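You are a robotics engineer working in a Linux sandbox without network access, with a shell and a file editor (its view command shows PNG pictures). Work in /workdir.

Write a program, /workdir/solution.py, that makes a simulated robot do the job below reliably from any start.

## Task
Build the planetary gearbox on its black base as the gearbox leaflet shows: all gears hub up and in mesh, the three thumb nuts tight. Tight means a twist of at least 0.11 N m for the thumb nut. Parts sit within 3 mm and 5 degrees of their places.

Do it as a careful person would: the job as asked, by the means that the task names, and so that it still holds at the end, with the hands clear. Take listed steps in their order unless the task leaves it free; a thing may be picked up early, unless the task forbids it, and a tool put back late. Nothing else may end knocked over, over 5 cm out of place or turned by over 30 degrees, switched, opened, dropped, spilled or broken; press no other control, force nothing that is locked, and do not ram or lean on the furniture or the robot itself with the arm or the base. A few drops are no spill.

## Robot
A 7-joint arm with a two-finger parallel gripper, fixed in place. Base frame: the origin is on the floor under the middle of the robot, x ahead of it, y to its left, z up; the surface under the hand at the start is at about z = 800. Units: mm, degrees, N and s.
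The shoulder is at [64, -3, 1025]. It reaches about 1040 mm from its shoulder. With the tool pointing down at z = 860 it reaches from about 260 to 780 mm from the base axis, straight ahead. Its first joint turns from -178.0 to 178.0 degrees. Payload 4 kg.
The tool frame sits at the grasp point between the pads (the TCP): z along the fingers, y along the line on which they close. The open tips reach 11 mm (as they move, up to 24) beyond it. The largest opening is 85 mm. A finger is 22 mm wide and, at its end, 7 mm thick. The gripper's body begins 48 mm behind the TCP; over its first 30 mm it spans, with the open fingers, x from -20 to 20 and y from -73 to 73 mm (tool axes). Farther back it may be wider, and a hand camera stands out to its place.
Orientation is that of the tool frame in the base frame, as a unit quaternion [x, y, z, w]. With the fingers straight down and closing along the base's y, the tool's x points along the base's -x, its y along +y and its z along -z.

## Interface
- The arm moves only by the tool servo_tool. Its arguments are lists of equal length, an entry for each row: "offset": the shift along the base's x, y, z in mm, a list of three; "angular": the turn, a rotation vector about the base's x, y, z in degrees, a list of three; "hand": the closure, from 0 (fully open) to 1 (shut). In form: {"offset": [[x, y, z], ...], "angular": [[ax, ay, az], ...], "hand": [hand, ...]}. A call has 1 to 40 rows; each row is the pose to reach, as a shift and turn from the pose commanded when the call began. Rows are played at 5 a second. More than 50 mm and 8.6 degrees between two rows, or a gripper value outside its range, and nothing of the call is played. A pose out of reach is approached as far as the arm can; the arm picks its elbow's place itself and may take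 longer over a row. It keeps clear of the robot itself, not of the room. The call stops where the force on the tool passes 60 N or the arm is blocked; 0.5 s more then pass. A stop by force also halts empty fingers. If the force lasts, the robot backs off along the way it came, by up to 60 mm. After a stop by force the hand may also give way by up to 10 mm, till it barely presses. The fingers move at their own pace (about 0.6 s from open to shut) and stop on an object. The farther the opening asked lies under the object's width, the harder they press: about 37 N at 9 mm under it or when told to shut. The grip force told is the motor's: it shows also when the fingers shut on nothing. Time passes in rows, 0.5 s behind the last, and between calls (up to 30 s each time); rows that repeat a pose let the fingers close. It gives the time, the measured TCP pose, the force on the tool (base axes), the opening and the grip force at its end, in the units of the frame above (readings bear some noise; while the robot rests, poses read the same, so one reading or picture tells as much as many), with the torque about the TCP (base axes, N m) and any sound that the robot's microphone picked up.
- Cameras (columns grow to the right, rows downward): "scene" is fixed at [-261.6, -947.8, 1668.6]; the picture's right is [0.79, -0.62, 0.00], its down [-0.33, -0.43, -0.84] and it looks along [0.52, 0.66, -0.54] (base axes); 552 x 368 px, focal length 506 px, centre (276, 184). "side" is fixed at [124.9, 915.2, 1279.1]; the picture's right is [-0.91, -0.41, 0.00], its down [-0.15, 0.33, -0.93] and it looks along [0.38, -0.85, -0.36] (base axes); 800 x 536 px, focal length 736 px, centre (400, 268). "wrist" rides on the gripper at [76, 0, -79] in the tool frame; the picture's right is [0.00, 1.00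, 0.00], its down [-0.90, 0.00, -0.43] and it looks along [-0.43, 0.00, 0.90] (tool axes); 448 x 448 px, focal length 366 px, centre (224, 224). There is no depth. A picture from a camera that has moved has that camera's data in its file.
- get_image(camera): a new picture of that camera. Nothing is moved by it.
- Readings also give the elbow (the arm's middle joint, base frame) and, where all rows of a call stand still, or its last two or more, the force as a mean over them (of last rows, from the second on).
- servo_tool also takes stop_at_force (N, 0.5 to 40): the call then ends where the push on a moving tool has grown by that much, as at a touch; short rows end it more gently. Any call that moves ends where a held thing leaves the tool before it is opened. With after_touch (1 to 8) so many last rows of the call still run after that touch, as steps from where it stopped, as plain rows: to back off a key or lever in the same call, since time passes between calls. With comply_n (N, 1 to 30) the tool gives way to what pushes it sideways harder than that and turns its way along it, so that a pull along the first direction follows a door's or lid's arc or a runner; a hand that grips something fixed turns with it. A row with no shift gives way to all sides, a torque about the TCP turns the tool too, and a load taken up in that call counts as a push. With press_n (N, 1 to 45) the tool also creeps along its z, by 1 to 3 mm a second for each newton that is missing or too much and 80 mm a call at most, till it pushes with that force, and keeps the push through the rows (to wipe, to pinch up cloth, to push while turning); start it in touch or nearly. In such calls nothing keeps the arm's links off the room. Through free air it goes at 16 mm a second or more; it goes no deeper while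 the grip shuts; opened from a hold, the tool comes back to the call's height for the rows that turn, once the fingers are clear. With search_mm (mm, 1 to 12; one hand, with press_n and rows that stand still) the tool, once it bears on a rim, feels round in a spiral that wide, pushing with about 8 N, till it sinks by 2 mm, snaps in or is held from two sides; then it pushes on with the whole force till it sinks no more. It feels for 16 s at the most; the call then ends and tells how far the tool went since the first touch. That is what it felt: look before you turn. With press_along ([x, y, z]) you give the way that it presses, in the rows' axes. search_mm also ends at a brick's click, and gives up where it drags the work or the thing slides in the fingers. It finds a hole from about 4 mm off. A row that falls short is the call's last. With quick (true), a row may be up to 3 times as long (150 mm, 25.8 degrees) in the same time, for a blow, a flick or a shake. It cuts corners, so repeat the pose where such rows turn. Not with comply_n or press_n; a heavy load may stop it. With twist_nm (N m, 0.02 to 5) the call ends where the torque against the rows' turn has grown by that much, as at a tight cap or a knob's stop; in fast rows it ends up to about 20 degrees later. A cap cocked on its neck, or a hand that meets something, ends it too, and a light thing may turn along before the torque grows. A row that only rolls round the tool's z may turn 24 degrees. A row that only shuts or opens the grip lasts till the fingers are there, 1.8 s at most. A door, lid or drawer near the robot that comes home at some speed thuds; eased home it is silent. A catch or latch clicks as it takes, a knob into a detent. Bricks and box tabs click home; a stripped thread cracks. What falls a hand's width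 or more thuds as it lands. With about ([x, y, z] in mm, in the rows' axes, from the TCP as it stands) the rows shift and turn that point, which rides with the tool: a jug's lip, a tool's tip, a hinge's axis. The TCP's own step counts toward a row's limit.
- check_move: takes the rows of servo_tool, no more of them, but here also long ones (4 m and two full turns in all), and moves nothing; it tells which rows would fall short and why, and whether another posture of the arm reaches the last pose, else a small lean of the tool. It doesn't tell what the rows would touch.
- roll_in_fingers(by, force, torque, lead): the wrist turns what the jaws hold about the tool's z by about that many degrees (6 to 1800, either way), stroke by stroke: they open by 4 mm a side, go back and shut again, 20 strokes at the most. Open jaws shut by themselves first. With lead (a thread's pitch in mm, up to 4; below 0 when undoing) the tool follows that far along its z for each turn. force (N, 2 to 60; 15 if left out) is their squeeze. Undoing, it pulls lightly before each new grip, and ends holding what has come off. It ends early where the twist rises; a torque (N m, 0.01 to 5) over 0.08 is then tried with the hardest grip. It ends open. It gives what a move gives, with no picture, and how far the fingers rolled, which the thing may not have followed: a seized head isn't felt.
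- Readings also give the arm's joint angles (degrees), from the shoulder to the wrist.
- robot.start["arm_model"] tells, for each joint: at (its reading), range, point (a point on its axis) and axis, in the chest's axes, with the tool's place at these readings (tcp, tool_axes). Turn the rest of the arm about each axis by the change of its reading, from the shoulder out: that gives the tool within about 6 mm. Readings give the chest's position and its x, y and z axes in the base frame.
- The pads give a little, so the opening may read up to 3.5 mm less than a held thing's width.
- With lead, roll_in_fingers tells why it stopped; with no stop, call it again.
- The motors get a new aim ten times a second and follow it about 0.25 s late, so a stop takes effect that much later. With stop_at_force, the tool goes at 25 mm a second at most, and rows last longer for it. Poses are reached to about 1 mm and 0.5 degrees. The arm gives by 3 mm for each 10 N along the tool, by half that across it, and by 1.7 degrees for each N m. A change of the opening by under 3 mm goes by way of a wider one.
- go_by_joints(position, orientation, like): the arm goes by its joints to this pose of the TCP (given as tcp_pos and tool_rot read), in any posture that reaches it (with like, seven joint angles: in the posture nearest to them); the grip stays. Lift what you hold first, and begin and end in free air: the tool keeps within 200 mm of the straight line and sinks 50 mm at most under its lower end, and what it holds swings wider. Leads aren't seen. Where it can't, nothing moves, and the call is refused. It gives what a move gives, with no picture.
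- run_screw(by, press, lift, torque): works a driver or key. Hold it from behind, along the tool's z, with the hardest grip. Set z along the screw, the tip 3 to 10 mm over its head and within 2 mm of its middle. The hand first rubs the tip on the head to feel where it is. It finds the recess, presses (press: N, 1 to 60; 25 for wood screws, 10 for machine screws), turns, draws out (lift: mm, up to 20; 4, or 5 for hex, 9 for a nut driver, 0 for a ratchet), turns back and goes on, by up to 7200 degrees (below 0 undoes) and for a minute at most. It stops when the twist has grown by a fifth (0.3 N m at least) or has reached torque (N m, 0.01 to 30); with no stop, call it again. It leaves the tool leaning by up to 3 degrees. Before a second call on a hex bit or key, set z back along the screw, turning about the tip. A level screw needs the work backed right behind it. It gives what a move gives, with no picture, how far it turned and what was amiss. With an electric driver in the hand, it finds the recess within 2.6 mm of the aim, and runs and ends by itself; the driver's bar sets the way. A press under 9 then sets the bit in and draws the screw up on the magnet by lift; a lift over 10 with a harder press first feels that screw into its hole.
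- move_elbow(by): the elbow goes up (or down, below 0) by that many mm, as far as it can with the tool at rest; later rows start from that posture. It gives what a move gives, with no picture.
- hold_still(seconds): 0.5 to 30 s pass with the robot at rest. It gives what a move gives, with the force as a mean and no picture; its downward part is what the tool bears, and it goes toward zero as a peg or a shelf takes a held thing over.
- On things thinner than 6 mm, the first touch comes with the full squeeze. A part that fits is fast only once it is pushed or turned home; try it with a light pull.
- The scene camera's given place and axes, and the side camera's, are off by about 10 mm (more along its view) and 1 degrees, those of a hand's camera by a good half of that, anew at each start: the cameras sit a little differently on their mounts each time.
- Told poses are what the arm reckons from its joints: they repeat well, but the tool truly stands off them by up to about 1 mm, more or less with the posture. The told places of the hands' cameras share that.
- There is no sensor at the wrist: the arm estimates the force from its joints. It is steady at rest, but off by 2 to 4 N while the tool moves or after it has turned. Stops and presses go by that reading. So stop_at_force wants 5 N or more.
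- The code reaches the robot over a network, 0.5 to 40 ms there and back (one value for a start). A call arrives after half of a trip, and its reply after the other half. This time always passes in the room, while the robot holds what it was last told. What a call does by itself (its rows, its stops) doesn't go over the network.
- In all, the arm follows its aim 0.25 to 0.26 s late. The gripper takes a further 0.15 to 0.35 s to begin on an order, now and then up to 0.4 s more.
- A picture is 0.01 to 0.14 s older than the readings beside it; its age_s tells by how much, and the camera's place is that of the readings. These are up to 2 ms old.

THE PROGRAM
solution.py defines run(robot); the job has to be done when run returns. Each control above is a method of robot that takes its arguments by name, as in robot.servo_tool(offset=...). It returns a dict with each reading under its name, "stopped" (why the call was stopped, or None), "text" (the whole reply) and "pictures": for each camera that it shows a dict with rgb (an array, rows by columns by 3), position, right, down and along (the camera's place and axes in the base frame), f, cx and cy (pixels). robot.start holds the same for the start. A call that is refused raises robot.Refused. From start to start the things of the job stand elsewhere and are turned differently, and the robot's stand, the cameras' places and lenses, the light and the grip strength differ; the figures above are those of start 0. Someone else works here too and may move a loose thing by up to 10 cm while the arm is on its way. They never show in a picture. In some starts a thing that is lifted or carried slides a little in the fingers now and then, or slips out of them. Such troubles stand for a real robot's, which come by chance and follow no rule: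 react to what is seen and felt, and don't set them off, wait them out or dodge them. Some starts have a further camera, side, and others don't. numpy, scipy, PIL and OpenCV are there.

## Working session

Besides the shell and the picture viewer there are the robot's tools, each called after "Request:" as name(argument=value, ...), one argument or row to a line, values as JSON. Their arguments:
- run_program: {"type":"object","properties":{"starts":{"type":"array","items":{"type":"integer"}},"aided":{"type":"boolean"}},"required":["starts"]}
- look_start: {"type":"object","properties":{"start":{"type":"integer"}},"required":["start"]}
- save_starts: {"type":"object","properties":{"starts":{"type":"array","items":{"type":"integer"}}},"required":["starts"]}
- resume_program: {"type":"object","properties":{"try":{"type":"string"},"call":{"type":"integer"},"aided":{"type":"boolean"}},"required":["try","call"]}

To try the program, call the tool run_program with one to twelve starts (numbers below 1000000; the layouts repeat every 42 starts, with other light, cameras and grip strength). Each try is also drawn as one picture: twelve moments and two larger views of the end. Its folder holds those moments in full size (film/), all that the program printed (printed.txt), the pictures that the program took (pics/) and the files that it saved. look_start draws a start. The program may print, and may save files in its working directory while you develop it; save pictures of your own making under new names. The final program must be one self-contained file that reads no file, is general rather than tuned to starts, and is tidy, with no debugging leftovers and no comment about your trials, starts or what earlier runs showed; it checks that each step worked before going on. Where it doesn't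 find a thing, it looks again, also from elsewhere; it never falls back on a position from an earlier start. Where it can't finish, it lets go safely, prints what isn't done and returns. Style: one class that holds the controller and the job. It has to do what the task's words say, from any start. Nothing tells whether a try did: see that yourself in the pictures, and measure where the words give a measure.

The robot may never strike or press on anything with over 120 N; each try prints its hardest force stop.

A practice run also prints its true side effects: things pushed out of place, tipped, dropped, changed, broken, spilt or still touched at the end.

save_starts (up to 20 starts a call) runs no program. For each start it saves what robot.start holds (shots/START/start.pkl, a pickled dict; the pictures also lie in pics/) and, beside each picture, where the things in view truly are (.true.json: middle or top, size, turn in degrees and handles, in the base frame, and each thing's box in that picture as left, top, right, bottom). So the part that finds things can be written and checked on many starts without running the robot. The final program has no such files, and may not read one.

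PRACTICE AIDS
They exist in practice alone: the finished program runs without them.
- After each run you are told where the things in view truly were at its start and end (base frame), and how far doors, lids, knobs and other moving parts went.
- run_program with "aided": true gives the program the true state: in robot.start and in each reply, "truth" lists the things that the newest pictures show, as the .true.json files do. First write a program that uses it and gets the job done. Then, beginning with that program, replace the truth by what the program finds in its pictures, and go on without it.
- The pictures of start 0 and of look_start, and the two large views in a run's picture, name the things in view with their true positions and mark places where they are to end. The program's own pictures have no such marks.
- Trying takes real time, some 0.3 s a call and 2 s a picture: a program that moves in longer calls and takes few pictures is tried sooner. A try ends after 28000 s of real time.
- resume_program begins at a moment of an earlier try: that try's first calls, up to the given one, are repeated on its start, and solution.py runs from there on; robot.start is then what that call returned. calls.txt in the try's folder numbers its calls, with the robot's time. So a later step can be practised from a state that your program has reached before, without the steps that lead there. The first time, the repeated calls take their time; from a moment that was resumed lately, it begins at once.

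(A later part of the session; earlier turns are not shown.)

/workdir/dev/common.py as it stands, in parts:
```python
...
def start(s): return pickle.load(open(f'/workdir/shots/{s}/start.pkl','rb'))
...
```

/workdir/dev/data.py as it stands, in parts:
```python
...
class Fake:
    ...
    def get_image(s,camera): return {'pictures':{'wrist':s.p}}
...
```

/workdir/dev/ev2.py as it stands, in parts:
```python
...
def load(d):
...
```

```bash
cd /workdir/dev; python3 - <<'E'
from ev2 import *
import cv2
def tile(p,label,crop=None):
    im=cv2.imread(p['png'])
    if crop: im=im[224-crop:224+crop,224-crop:224+crop]
    im=cv2.resize(im,(320,320),interpolation=cv2.INTER_CUBIC); cv2.putText(im,f"{label} @{p['call']}",(4,16),0,0.5,(0,255,255),1); return im
rows=[]
for s,ring in ((8085,348),(10112,330),(12131,385)):
    o=load(f'/workdir/runs/029_start{s}'); i=[k for k,p in enumerate(o) if p['call']==ring][0]
    rows.append(np.hstack([tile(o[k],s,130) for k in (i-6,i-4,-3,-1)]))
cv2.imwrite('/workdir/dev/hidden029.png',np.vstack(rows))
rows=[]
for s,c in ((3029,255),(7078,119),(9099,249),(9099,519),(11125,321),(11125,492),(11125,567),(2017,297)):
    o=load(f'/workdir/runs/029_start{s}'); i=[k for k,p in enumerate(o) if p['call']==c][0]
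    rows.append(np.hstack([tile(o[k],s) for k in (i,i+1)]))
cv2.imwrite('/workdir/dev/slips029.png',np.vstack([np.hstack(rows[k:k+2]) for k in range(0,8,2)]))
o=load('/workdir/runs/029_start2017'); i=[k for k,p in enumerate(o) if p['call']==297][0]; j=[k for k,p in enumerate(o) if p['call']==398][0]
cv2.imwrite('/workdir/dev/pin2017.png',np.vstack([np.hstack([tile(o[k],2017) for k in ks]) for ks in ((i-2,i,i+1,i+2),(i+3,j-2,j+1,j+2))]))
E
```

```text
(no output)
```

View /workdir/dev/hidden029.png

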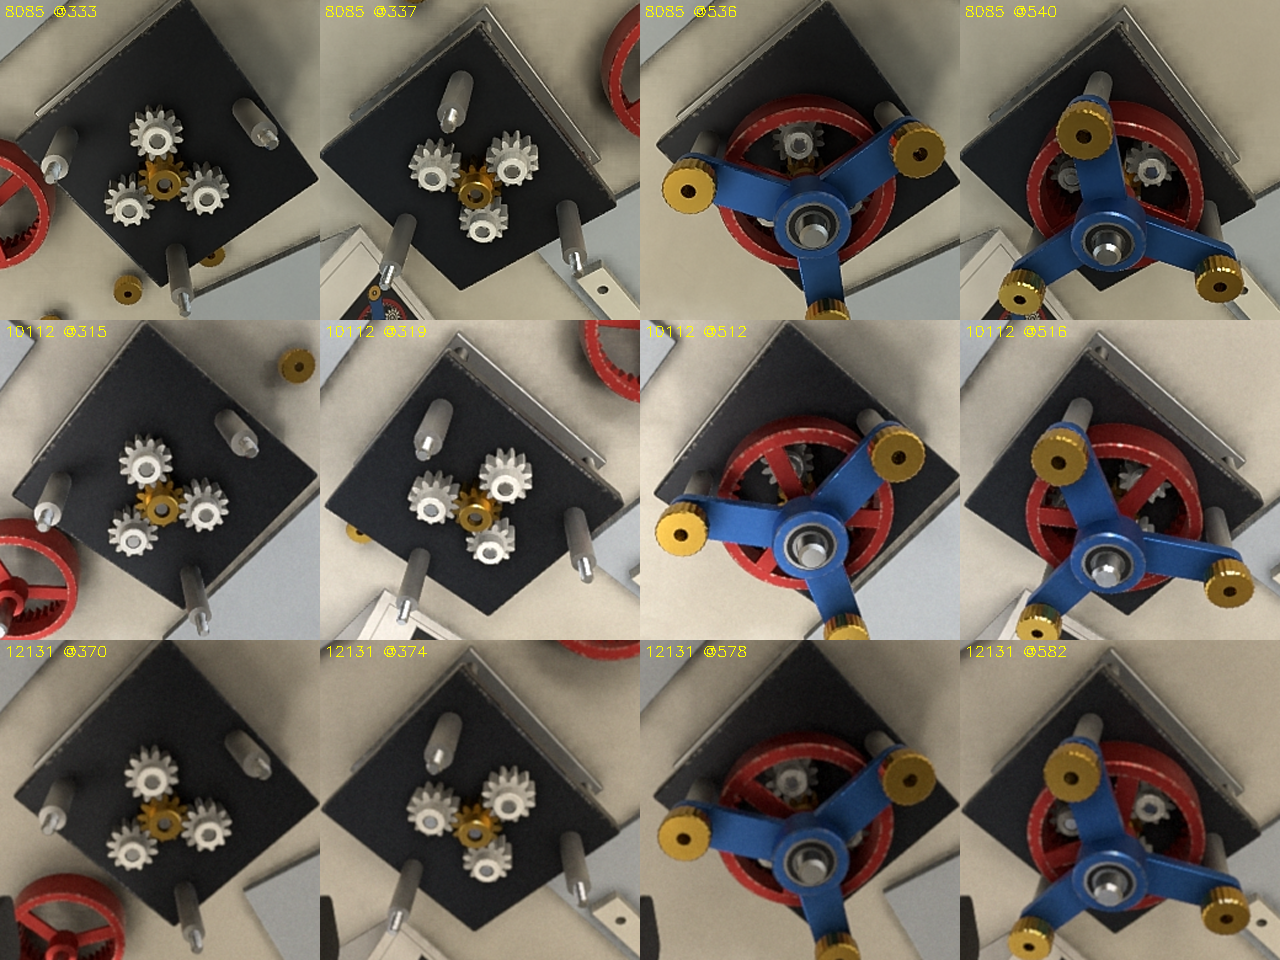

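View /workdir/dev/slips029.png

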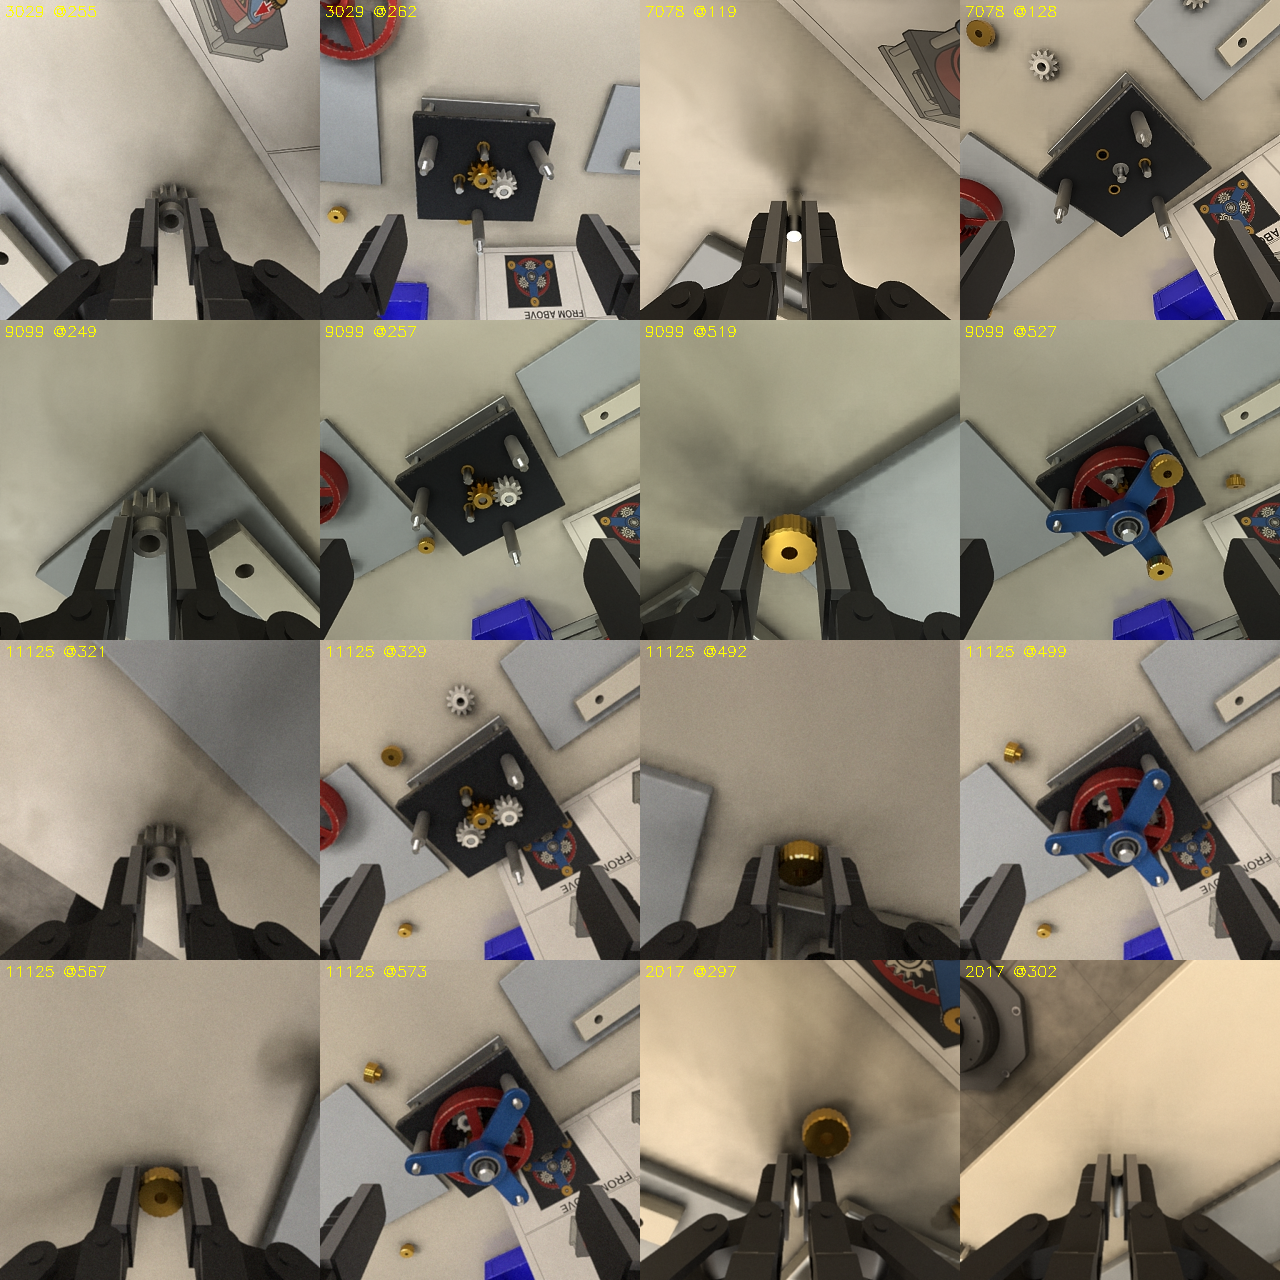

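View /workdir/dev/pin2017.png

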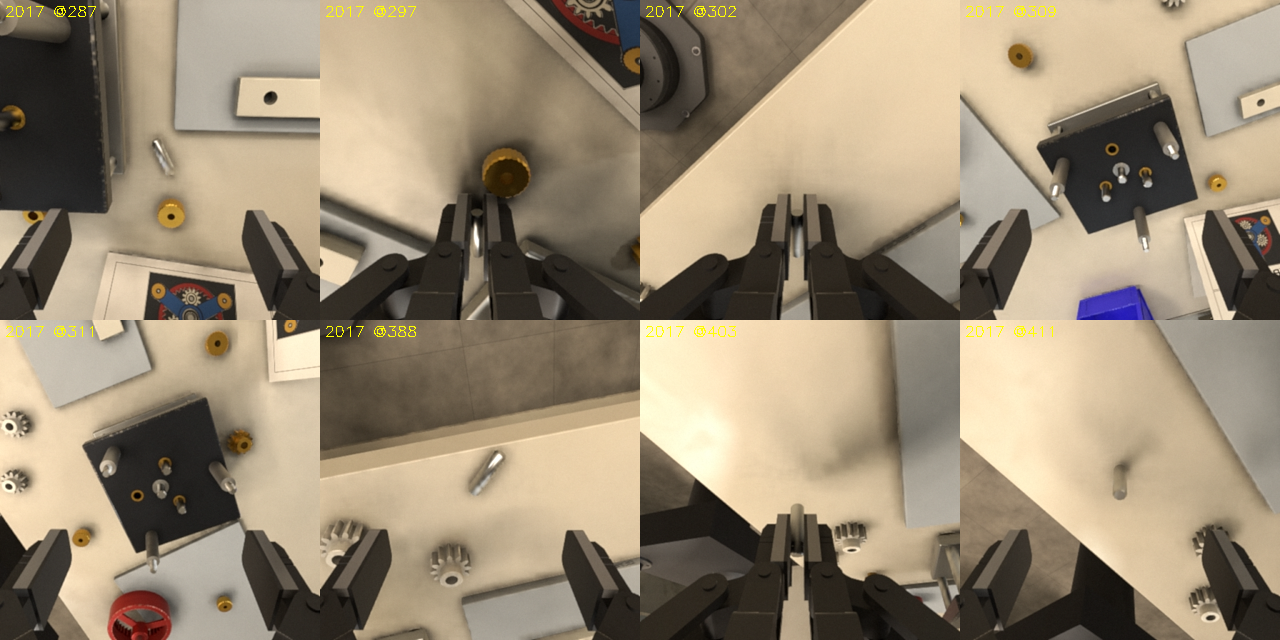

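```bash
cd /workdir/dev; python3 - <<'E'
from ev2 import *
import cv2
o=load('/workdir/runs/029_start2017')
for p in o:
    if p['call'] in (297,302,398,403) or 305<p['call']<335: print(p['call'],p['t'],p['tcp'].round(),p['z'].round(2),p['since'])
def tile(p):
    im=cv2.resize(cv2.imread(p['png']),(320,320),interpolation=cv2.INTER_AREA); cv2.putText(im,f"@{p['call']} {p['t']}s",(4,16),0,0.5,(0,255,255),1); return im
i=[k for k,p in enumerate(o) if p['call']==302][0]
cv2.imwrite('pin2017b.png',np.vstack([np.hstack([tile(o[i+k+4*r]) for k in range(4)]) for r in range(4)]))
E
cat > /workdir/solution.py <<'E'
def run(robot):
    def roll(by, torque):
        r = robot.roll_in_fingers(by=by, lead=1.0, torque=torque)
        print(by, torque, '->', r.get('fingers rolled'), r['stopped'], r['clock'], r['tcp_pos'], r['wrist_torque'], r['gripper_width'])
        return "torque asked for" in (r["stopped"] or "")
    print(robot.start.get('stopped'), robot.start.get('fingers rolled'))
    if not roll(60, 0.2):
        for torque in (0.2, 0.16, 0.13):
            if roll(900, torque) and roll(60, torque):
                break
    z = [0, 0, 0]
    r = robot.servo_tool(offset=[z] * 6, angular=[z] * 6, hand=[1] * 6)
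    r = robot.hold_still(seconds=1)
    print('gripped', r['wrist_torque'], r['grip_force'], r['joint angles'][6])
    for k in range(6):
        robot.servo_tool(offset=[z] * 3, angular=[[0, 0, -1]] * 3, hand=[1] * 3)
        r = robot.hold_still(seconds=1)
        print(k + 1, 'deg', r['wrist_torque'], r['joint angles'][6])
E
```

```text
297 640.8 [585. 304. 827.] [-0.02 -0.   -1.  ] sss
302 650.1 [360. 406. 847.] [-0.   -0.01 -1.  ] ssjs
309 662.5 [470. 210. 996.] [ 0.08  0.04 -1.  ] sssssj
311 667.8 [512. 230. 999.] [ 0.08  0.03 -1.  ] j
313 672.8 [ 533.  189. 1000.] [ 0.08  0.03 -1.  ] j
315 678.0 [491. 167. 996.] [ 0.08  0.04 -1.  ] j
317 682.0 [364. 403. 854.] [ 0.11  0.14 -0.98] j
319 688.9 [366. 385. 854.] [-0.06 -0.07 -1.  ] j
324 701.9 [328. 437. 849.] [ 0.64 -0.57 -0.51] ssjs
330 711.5 [357. 399. 851.] [ 0.11  0.13 -0.99] ssjjs
332 720.1 [383. 382. 852.] [-0.05 -0.07 -1.  ] j
334 724.1 [386. 384. 852.] [ 0.11  0.14 -0.98] j
398 854.1 [309. 355. 825.] [ 0.61 -0.6  -0.52] sss
403 868.0 [380. 412. 858.] [-0.17 -0.47 -0.87] ssjs
```

View /workdir/dev/pin2017b.png

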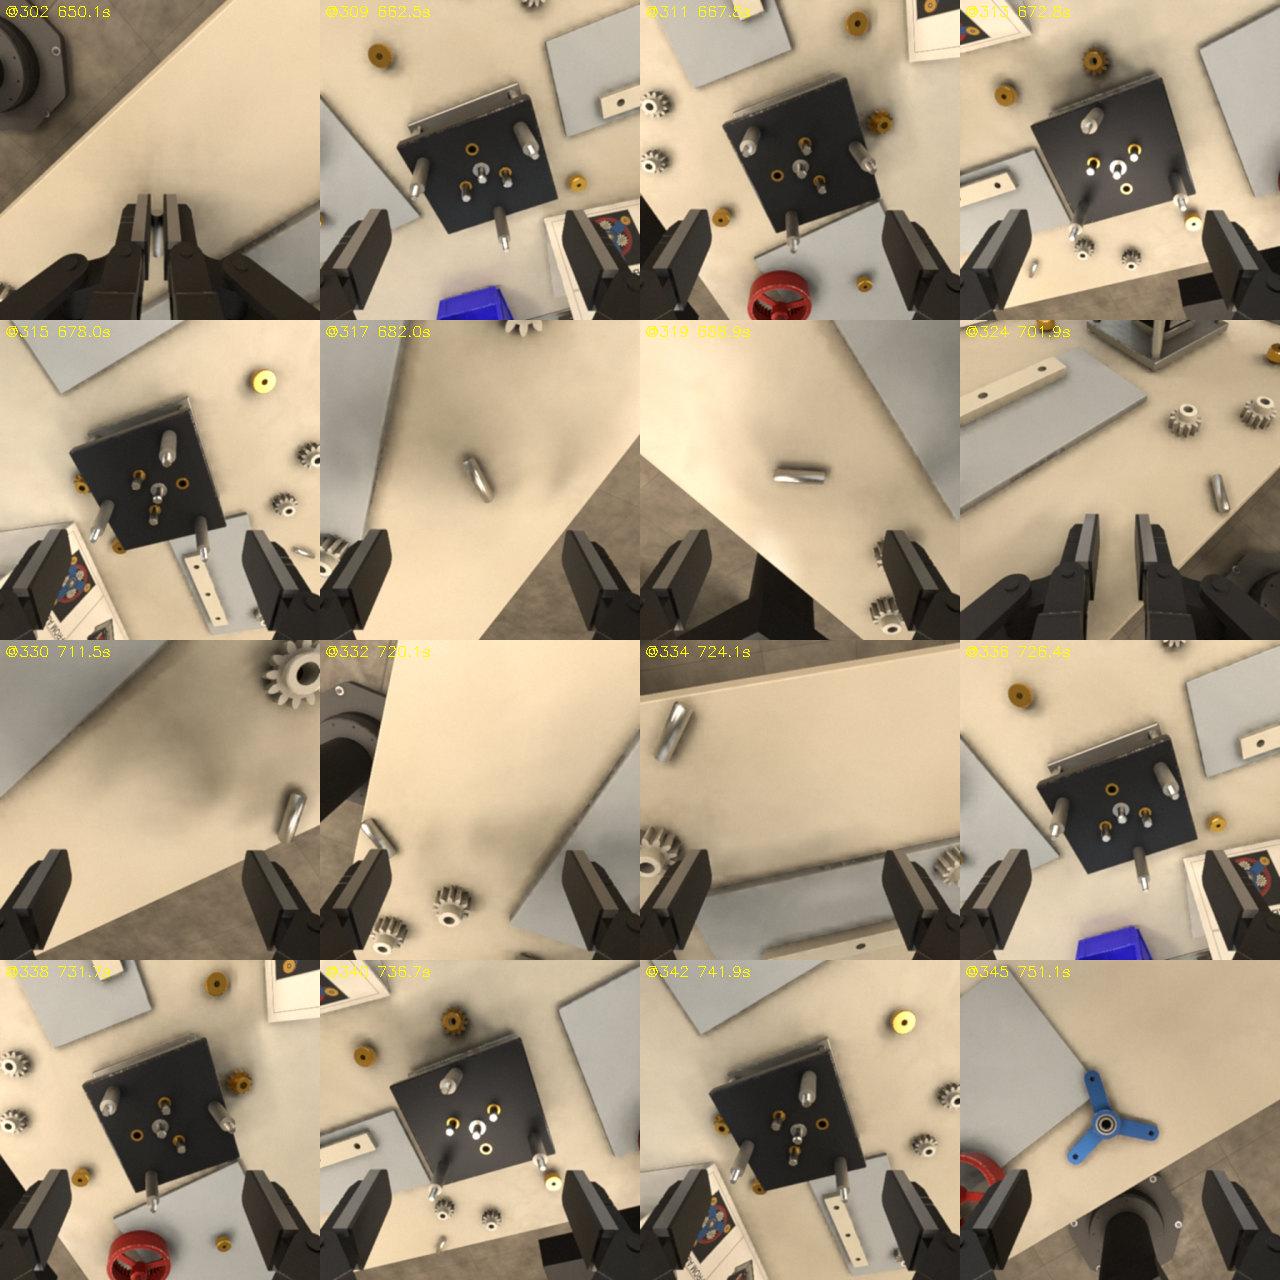

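Request:
resume_program(
  try="029_start8085",
  call=422,
  aided=false,
)

```text
start 8085: the program ran to its end; ended at 1145 s after 19 calls; force stops 0; side effects: bridge nut is still touched; picture: runs/030_start8085/film.png
truly, at the start (base frame, mm): planet pin middle [391.0, 292.0, 815.0], turned -35.0 degrees; planet gear middle [499.0, 391.0, 818.0], turned 93.0 degrees; planet pin middle [668.0, 95.0, 815.0], turned -45.0 degrees; planet gear middle [496.0, 207.0, 818.0], turned 128.0 degrees; planet pin middle [630.0, 451.0, 815.0], turned 151.0 degrees; planet gear middle [638.0, -88.0, 815.0], turned -118.0 degrees; sun gear middle [628.0, 157.0, 810.0], turned 91.0 degrees; ring gear middle [442.0, 92.0, 834.0], turned 3.0 degrees; bearing bridge middle [467.0, -191.0, 817.0], turned 167.0 degrees; thumb nut middle [536.0, -43.0, 807.0], turned -114.0 degrees; thumb nut middle [467.0, -30.0, 807.0], turned 150.0 degrees; thumb nut middle [394.0, -19.0, 807.0], turned 96.0 degrees; gearbox base middle [570.0, 55.0, 860.0], turned -90.0 degrees; gear board middle [540.0, 275.0, 809.0], turned -90.0 degrees; gearbox leaflet middle [826.0, 253.0, 933.0], turned -100.0 degrees
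truly, at the end (base frame, mm): planet pin middle [576.0, 34.0, 871.0], turned -110.0 degrees; planet gear middle [540.0, 55.0, 876.0], turned 41.0 degrees; planet pin middle [540.0, 55.0, 871.0], turned 157.0 degrees; planet gear middle [576.0, 76.0, 876.0], turned 160.0 degrees; planet pin middle [576.0, 76.0, 871.0], turned 143.0 degrees; planet gear middle [576.0, 34.0, 876.0], turned -79.0 degrees; sun gear middle [564.0, 55.0, 876.0], turned 63.0 degrees; ring gear middle [564.0, 55.0, 900.0], turned -2.0 degrees; bearing bridge middle [557.0, 43.0, 916.0], turned 150.0 degrees; thumb nut middle [536.0, -43.0, 807.0], turned -114.0 degrees; thumb nut middle [619.0, 54.0, 920.0], turned -33.0 degrees; thumb nut middle [394.0, -19.0, 807.0], turned 96.0 degrees; gearbox base middle [571.0, 55.0, 860.0], turned -90.0 degrees; gear board middle [540.0, 275.0, 809.0], turned -90.0 degrees; gearbox leaflet middle [826.0, 253.0, 933.0], turned -100.0 degrees; parts bin middle [882.0, -61.0, 838.0], turned -92.0 degrees
truly, parts that move: vise release button slides from 0 (shut) to 6 (open) mm: -0 at the start, -0 to -0 on the way, -0 at the end
the twist at the wrist rose to the torque asked for 270.0
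60 0.2 -> 60.0 None 1066.1 [619.2, 54.0, 942.3] [-0.33, 0.19, -0.07] 32.8
900 0.2 -> 2.0 the twist at the wrist rose to the torque asked for 1077.3 [619.1, 53.3, 942.4] [-0.23, 0.37, -0.01] 32.8
60 0.2 -> 60.0 None 1091.9 [619.3, 53.5, 942.6] [-0.52, 0.71, -0.17] 32.8
900 0.16 -> 18.0 the twist at the wrist rose to the torque asked for 1113.9 [619.3, 53.9, 943.2] [-0.06, 0.11, -0.07] 33.5
60 0.16 -> 2.0 the twist at the wrist rose to the torque asked for 1125.3 [619.1, 54.0, 943.2] [-0.38, 0.0, -0.15] 32.8
gripped [-0.35, -0.02, -0.04] 22.4 -23.2
1 deg [-0.42, -0.06, 0.01] -23.9
2 deg [-0.32, 0.04, 0.06] -24.8
3 deg [-0.46, 0.06, 0.1] -25.7
4 deg [-0.21, 0.06, 0.12] -26.5
5 deg [-0.37, 0.12, 0.13] -27.4
6 deg [-0.12, 0.11, 0.06] -28.3
```

```bash
cd /workdir; cp final_029.py solution.py; md5sum solution.py runs/029_start2017/solution.py
```

```text
0a139e7af0295b879ccedff749e5a6d1  solution.py
0a139e7af0295b879ccedff749e5a6d1  runs/029_start2017/solution.py
```

```bash
cat > /workdir/solution.py <<'E'
import numpy as np
def run(robot):
    def nut():
        t = []
        for c in ('wrist',):
            t += robot.get_image(camera=c).get('truth') or []
        return [{k: v for k, v in x.items() if k in ('turn', 'turned', 'yaw', 'turn_deg')} or x for x in t if 'nut' in str(x.get('name', x)) and (x.get('middle') or [0, 0, 999])[2] > 900]
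    def twist(n=16):
        v = [robot.hold_still(seconds=0.5)['wrist_torque'][2] for _ in range(n)]
        return f"{np.mean(v):+.3f} sd {np.std(v):.3f}"
    def roll(by, torque):
        r = robot.roll_in_fingers(by=by, lead=1.0, torque=torque)
        print(by, torque, '->', r.get('fingers rolled'), bool(r['stopped']), nut())
        return "torque asked for" in (r["stopped"] or "")
    print('start', nut())
    if not roll(60, 0.2):
        for torque in (0.2, 0.16, 0.13):
            if roll(900, torque) and roll(60, torque):
                break
    z = [0, 0, 0]
    print('open', twist())
    r = robot.servo_tool(offset=[z] * 6, angular=[z] * 6, hand=[1] * 6)
    print('gripped', twist(), r['grip_force'], nut())
    for k in range(10):
        robot.servo_tool(offset=[z] * 3, angular=[[0, 0, -1]] * 3, hand=[1] * 3)
        print(k + 1, 'deg', twist(), nut())
    robot.servo_tool(offset=[z] * 6, angular=[z] * 6, hand=[0.6] * 6)
    print('open', twist(), nut())
E
```

```text
(no output)
```

Request:
resume_program(
  try="029_start8085",
  call=422,
  aided=true,
)

```text
start 8085: the program ran to its end; ended at 1342 s after 243 calls; force stops 0; side effects: none; picture: runs/031_start8085/film.png
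truly, at the start (base frame, mm): planet pin middle [391.0, 292.0, 815.0], turned -35.0 degrees; planet gear middle [499.0, 391.0, 818.0], turned 93.0 degrees; planet pin middle [668.0, 95.0, 815.0], turned -45.0 degrees; planet gear middle [496.0, 207.0, 818.0], turned 128.0 degrees; planet pin middle [630.0, 451.0, 815.0], turned 151.0 degrees; planet gear middle [638.0, -88.0, 815.0], turned -118.0 degrees; sun gear middle [628.0, 157.0, 810.0], turned 91.0 degrees; ring gear middle [442.0, 92.0, 834.0], turned 3.0 degrees; bearing bridge middle [467.0, -191.0, 817.0], turned 167.0 degrees; thumb nut middle [536.0, -43.0, 807.0], turned -114.0 degrees; thumb nut middle [467.0, -30.0, 807.0], turned 150.0 degrees; thumb nut middle [394.0, -19.0, 807.0], turned 96.0 degrees; gearbox base middle [570.0, 55.0, 860.0], turned -90.0 degrees; gear board middle [540.0, 275.0, 809.0], turned -90.0 degrees; gearbox leaflet middle [826.0, 253.0, 933.0], turned -100.0 degrees
truly, at the end (base frame, mm): planet pin middle [575.0, 34.0, 871.0], turned -109.0 degrees; planet gear middle [540.0, 55.0, 876.0], turned 41.0 degrees; planet gear middle [575.0, 34.0, 876.0], turned -79.0 degrees; sun gear middle [563.0, 55.0, 876.0], turned 63.0 degrees; ring gear middle [563.0, 55.0, 900.0], turned -2.0 degrees; bearing bridge middle [557.0, 43.0, 916.0], turned 150.0 degrees; thumb nut middle [536.0, -43.0, 807.0], turned -114.0 degrees; thumb nut middle [619.0, 55.0, 920.0], turned -34.0 degrees; thumb nut middle [394.0, -19.0, 807.0], turned 96.0 degrees; gearbox base middle [571.0, 55.0, 860.0], turned -90.0 degrees; gear board middle [540.0, 275.0, 809.0], turned -90.0 degrees; gearbox leaflet middle [826.0, 253.0, 933.0], turned -100.0 degrees; parts bin middle [882.0,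 -61.0, 838.0], turned -92.0 degrees; ring board middle [554.0, -219.0, 804.0], turned -101.0 degrees; vise release button middle [966.0, 77.0, 848.0], slid to -0.0 (shut 0.0, open 6.0); vise handle middle [1014.0, -36.0, 847.0], turned to 0.0 degrees (shut 0.0, open 360.0)
truly, parts that move: vise release button slides from 0 (shut) to 6 (open) mm: -0 at the start, -0 to -0 on the way, -0 at the end; vise handle turns from 0 (shut) to 360 (open) degrees: 0 at the start, 0 to 0 on the way, 0 at the end
start [{'yaw': -114.0}, {'yaw': -28.0}, {'yaw': 96.0}]
60 0.2 -> 60.0 False [{'yaw': -114.0}, {'yaw': -29.0}, {'yaw': 96.0}]
900 0.2 -> 31.0 True [{'yaw': -114.0}, {'yaw': -29.0}, {'yaw': 96.0}]
60 0.2 -> 60.0 False [{'yaw': -114.0}, {'yaw': -30.0}, {'yaw': 96.0}]
900 0.16 -> 1.0 True [{'yaw': -114.0}, {'yaw': -30.0}, {'yaw': 96.0}]
60 0.16 -> 1.0 True [{'yaw': -114.0}, {'yaw': -31.0}, {'yaw': 96.0}]
open +0.016 sd 0.009
gripped +0.159 sd 0.028 23.0 [{'yaw': -114.0}, {'yaw': -31.0}, {'yaw': 96.0}]
1 deg +0.177 sd 0.021 [{'yaw': -114.0}, {'yaw': -31.0}, {'yaw': 96.0}]
2 deg +0.163 sd 0.039 [{'yaw': -114.0}, {'yaw': -32.0}, {'yaw': 96.0}]
3 deg +0.010 sd 0.039 [{'yaw': -114.0}, {'yaw': -32.0}, {'yaw': 96.0}]
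4 deg -0.019 sd 0.038 [{'yaw': -114.0}, {'yaw': -32.0}, {'yaw': 96.0}]
5 deg +0.060 sd 0.033 [{'yaw': -114.0}, {'yaw': -33.0}, {'yaw': 96.0}]
6 deg -0.088 sd 0.036 [{'yaw': -114.0}, {'yaw': -33.0}, {'yaw': 96.0}]
7 deg -0.011 sd 0.030 [{'yaw': -114.0}, {'yaw': -33.0}, {'yaw': 96.0}]
8 deg -0.001 sd 0.056 [{'yaw': -114.0}, {'yaw': -33.0}, {'yaw': 96.0}]
9 deg -0.030 sd 0.034 [{'yaw': -114.0}, {'yaw': -33.0}, {'yaw': 96.0}]
10 deg -0.041 sd 0.040 [{'yaw': -114.0}, {'yaw': -34.0}, {'yaw': 96.0}]
open -0.092 sd 0.019 [{'yaw': -114.0}, {'yaw': -34.0}, {'yaw': 96.0}]
```

```bash
cd /workdir; cp final_029.py solution.py; md5sum solution.py runs/029_start2017/solution.py
```

```text
0a139e7af0295b879ccedff749e5a6d1  solution.py
0a139e7af0295b879ccedff749e5a6d1  runs/029_start2017/solution.py
```

```bash
cat > /workdir/solution.py <<'E'
def run(robot):
    def nut():
        return [x['yaw'] for x in robot.get_image(camera='wrist').get('truth') or [] if 'nut' in str(x.get('name', x))]
    def roll(by, torque):
        r = robot.roll_in_fingers(by=by, lead=1.0 if by > 0 else -1.0, torque=torque)
        return "torque asked for" in (r["stopped"] or ""), r.get('fingers rolled')
    if not roll(60, 0.2)[0]:
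        for torque in (0.2, 0.16, 0.13):
            if roll(900, torque)[0] and roll(60, torque)[0]:
                print('ended at', torque)
                break
    print('as left', nut())
    print('tight 0.16', [roll(30, 0.16) for _ in range(6)], nut())
    print('undo', roll(-720, 0.4), nut())
    print('loose 0.11', [roll(60, 0.11) for _ in range(6)], nut())
    print('loose 0.05', [roll(30, 0.05) for _ in range(6)], nut())
    print('run down 0.05', roll(400, 0.05), nut())
    for torque in (0.08, 0.11, 0.11, 0.13, 0.16, 0.2):
        print('then', torque, roll(60, torque), nut())
E
```

```text
(no output)
```

Request:
resume_program(
  try="029_start8085",
  call=422,
  aided=true,
)

```text
start 8085: the program ran to its end; ended at 1457 s after 43 calls; force stops 0; side effects: none; picture: runs/032_start8085/film.png
truly, at the start (base frame, mm): planet pin middle [391.0, 292.0, 815.0], turned -35.0 degrees; planet gear middle [499.0, 391.0, 818.0], turned 93.0 degrees; planet pin middle [668.0, 95.0, 815.0], turned -45.0 degrees; planet gear middle [496.0, 207.0, 818.0], turned 128.0 degrees; planet pin middle [630.0, 451.0, 815.0], turned 151.0 degrees; planet gear middle [638.0, -88.0, 815.0], turned -118.0 degrees; sun gear middle [628.0, 157.0, 810.0], turned 91.0 degrees; ring gear middle [442.0, 92.0, 834.0], turned 3.0 degrees; bearing bridge middle [467.0, -191.0, 817.0], turned 167.0 degrees; thumb nut middle [536.0, -43.0, 807.0], turned -114.0 degrees; thumb nut middle [467.0, -30.0, 807.0], turned 150.0 degrees; thumb nut middle [394.0, -19.0, 807.0], turned 96.0 degrees; gearbox base middle [570.0, 55.0, 860.0], turned -90.0 degrees; gear board middle [540.0, 275.0, 809.0], turned -90.0 degrees; gearbox leaflet middle [826.0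, 253.0, 933.0], turned -100.0 degrees
truly, at the end (base frame, mm): planet pin middle [576.0, 34.0, 871.0], turned -110.0 degrees; planet gear middle [541.0, 55.0, 876.0], turned 41.0 degrees; planet gear middle [577.0, 76.0, 876.0], turned 160.0 degrees; planet gear middle [576.0, 34.0, 876.0], turned -79.0 degrees; sun gear middle [565.0, 55.0, 876.0], turned 63.0 degrees; ring gear middle [564.0, 55.0, 900.0], turned -2.0 degrees; bearing bridge middle [558.0, 43.0, 916.0], turned 150.0 degrees; thumb nut middle [536.0, -43.0, 807.0], turned -114.0 degrees; thumb nut middle [619.0, 54.0, 920.0], turned -28.0 degrees; thumb nut middle [394.0, -19.0, 807.0], turned 96.0 degrees; gearbox base middle [571.0, 54.0, 860.0], turned -90.0 degrees; gear board middle [540.0, 275.0, 809.0], turned -90.0 degrees; gearbox leaflet middle [826.0, 253.0, 933.0], turned -100.0 degrees; parts bin middle [882.0, -61.0, 838.0], turned -92.0 degrees; ring board middle [554.0, -219.0, 804.0], turned -101.0 degrees; vise release button middle [966.0, 77.0, 848.0], slid to -0.0 (shut 0.0, open 6.0)
truly, parts that move: vise release button slides from 0 (shut) to 6 (open) mm: -0 at the start, -0 to -0 on the way, -0 at the end; vise handle turns from 0 (shut) to 360 (open) degrees: 0 at the start, 0 to 0 on the way, 0 at the end
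ended at 0.16
as left [-114.0, -31.0, 96.0]
tight 0.16 [(True, 0.0), (True, 1.0), (True, 17.0), (True, 0.0), (True, 18.0), (True, 2.0)] [-114.0, -32.0, 96.0]
undo (False, -720.0) [-114.0, -99.0, 96.0]
loose 0.11 [(False, 60.0), (False, 60.0), (False, 60.0), (False, 60.0), (False, 60.0), (False, 60.0)] [-114.0, -98.0, 96.0]
loose 0.05 [(False, 30.0), (False, 30.0), (False, 30.0), (False, 30.0), (False, 30.0), (False, 30.0)] [-114.0, 81.0, 96.0]
run down 0.05 (True, 69.0) [-114.0, -8.0, 96.0]
then 0.08 (True, 2.0) [-114.0, -14.0, 96.0]
then 0.11 (True, 2.0) [-114.0, -18.0, 96.0]
then 0.11 (True, 1.0) [-114.0, -20.0, 96.0]
then 0.13 (True, 2.0) [-114.0, -23.0, 96.0]
then 0.16 (True, 2.0) [-114.0, -26.0, 96.0]
then 0.2 (True, 29.0) [-114.0, -28.0, 96.0]
```

```bash
cd /workdir; cp final_029.py solution.py; md5sum solution.py runs/029_start2017/solution.py
```

```text
0a139e7af0295b879ccedff749e5a6d1  solution.py
0a139e7af0295b879ccedff749e5a6d1  runs/029_start2017/solution.py
```

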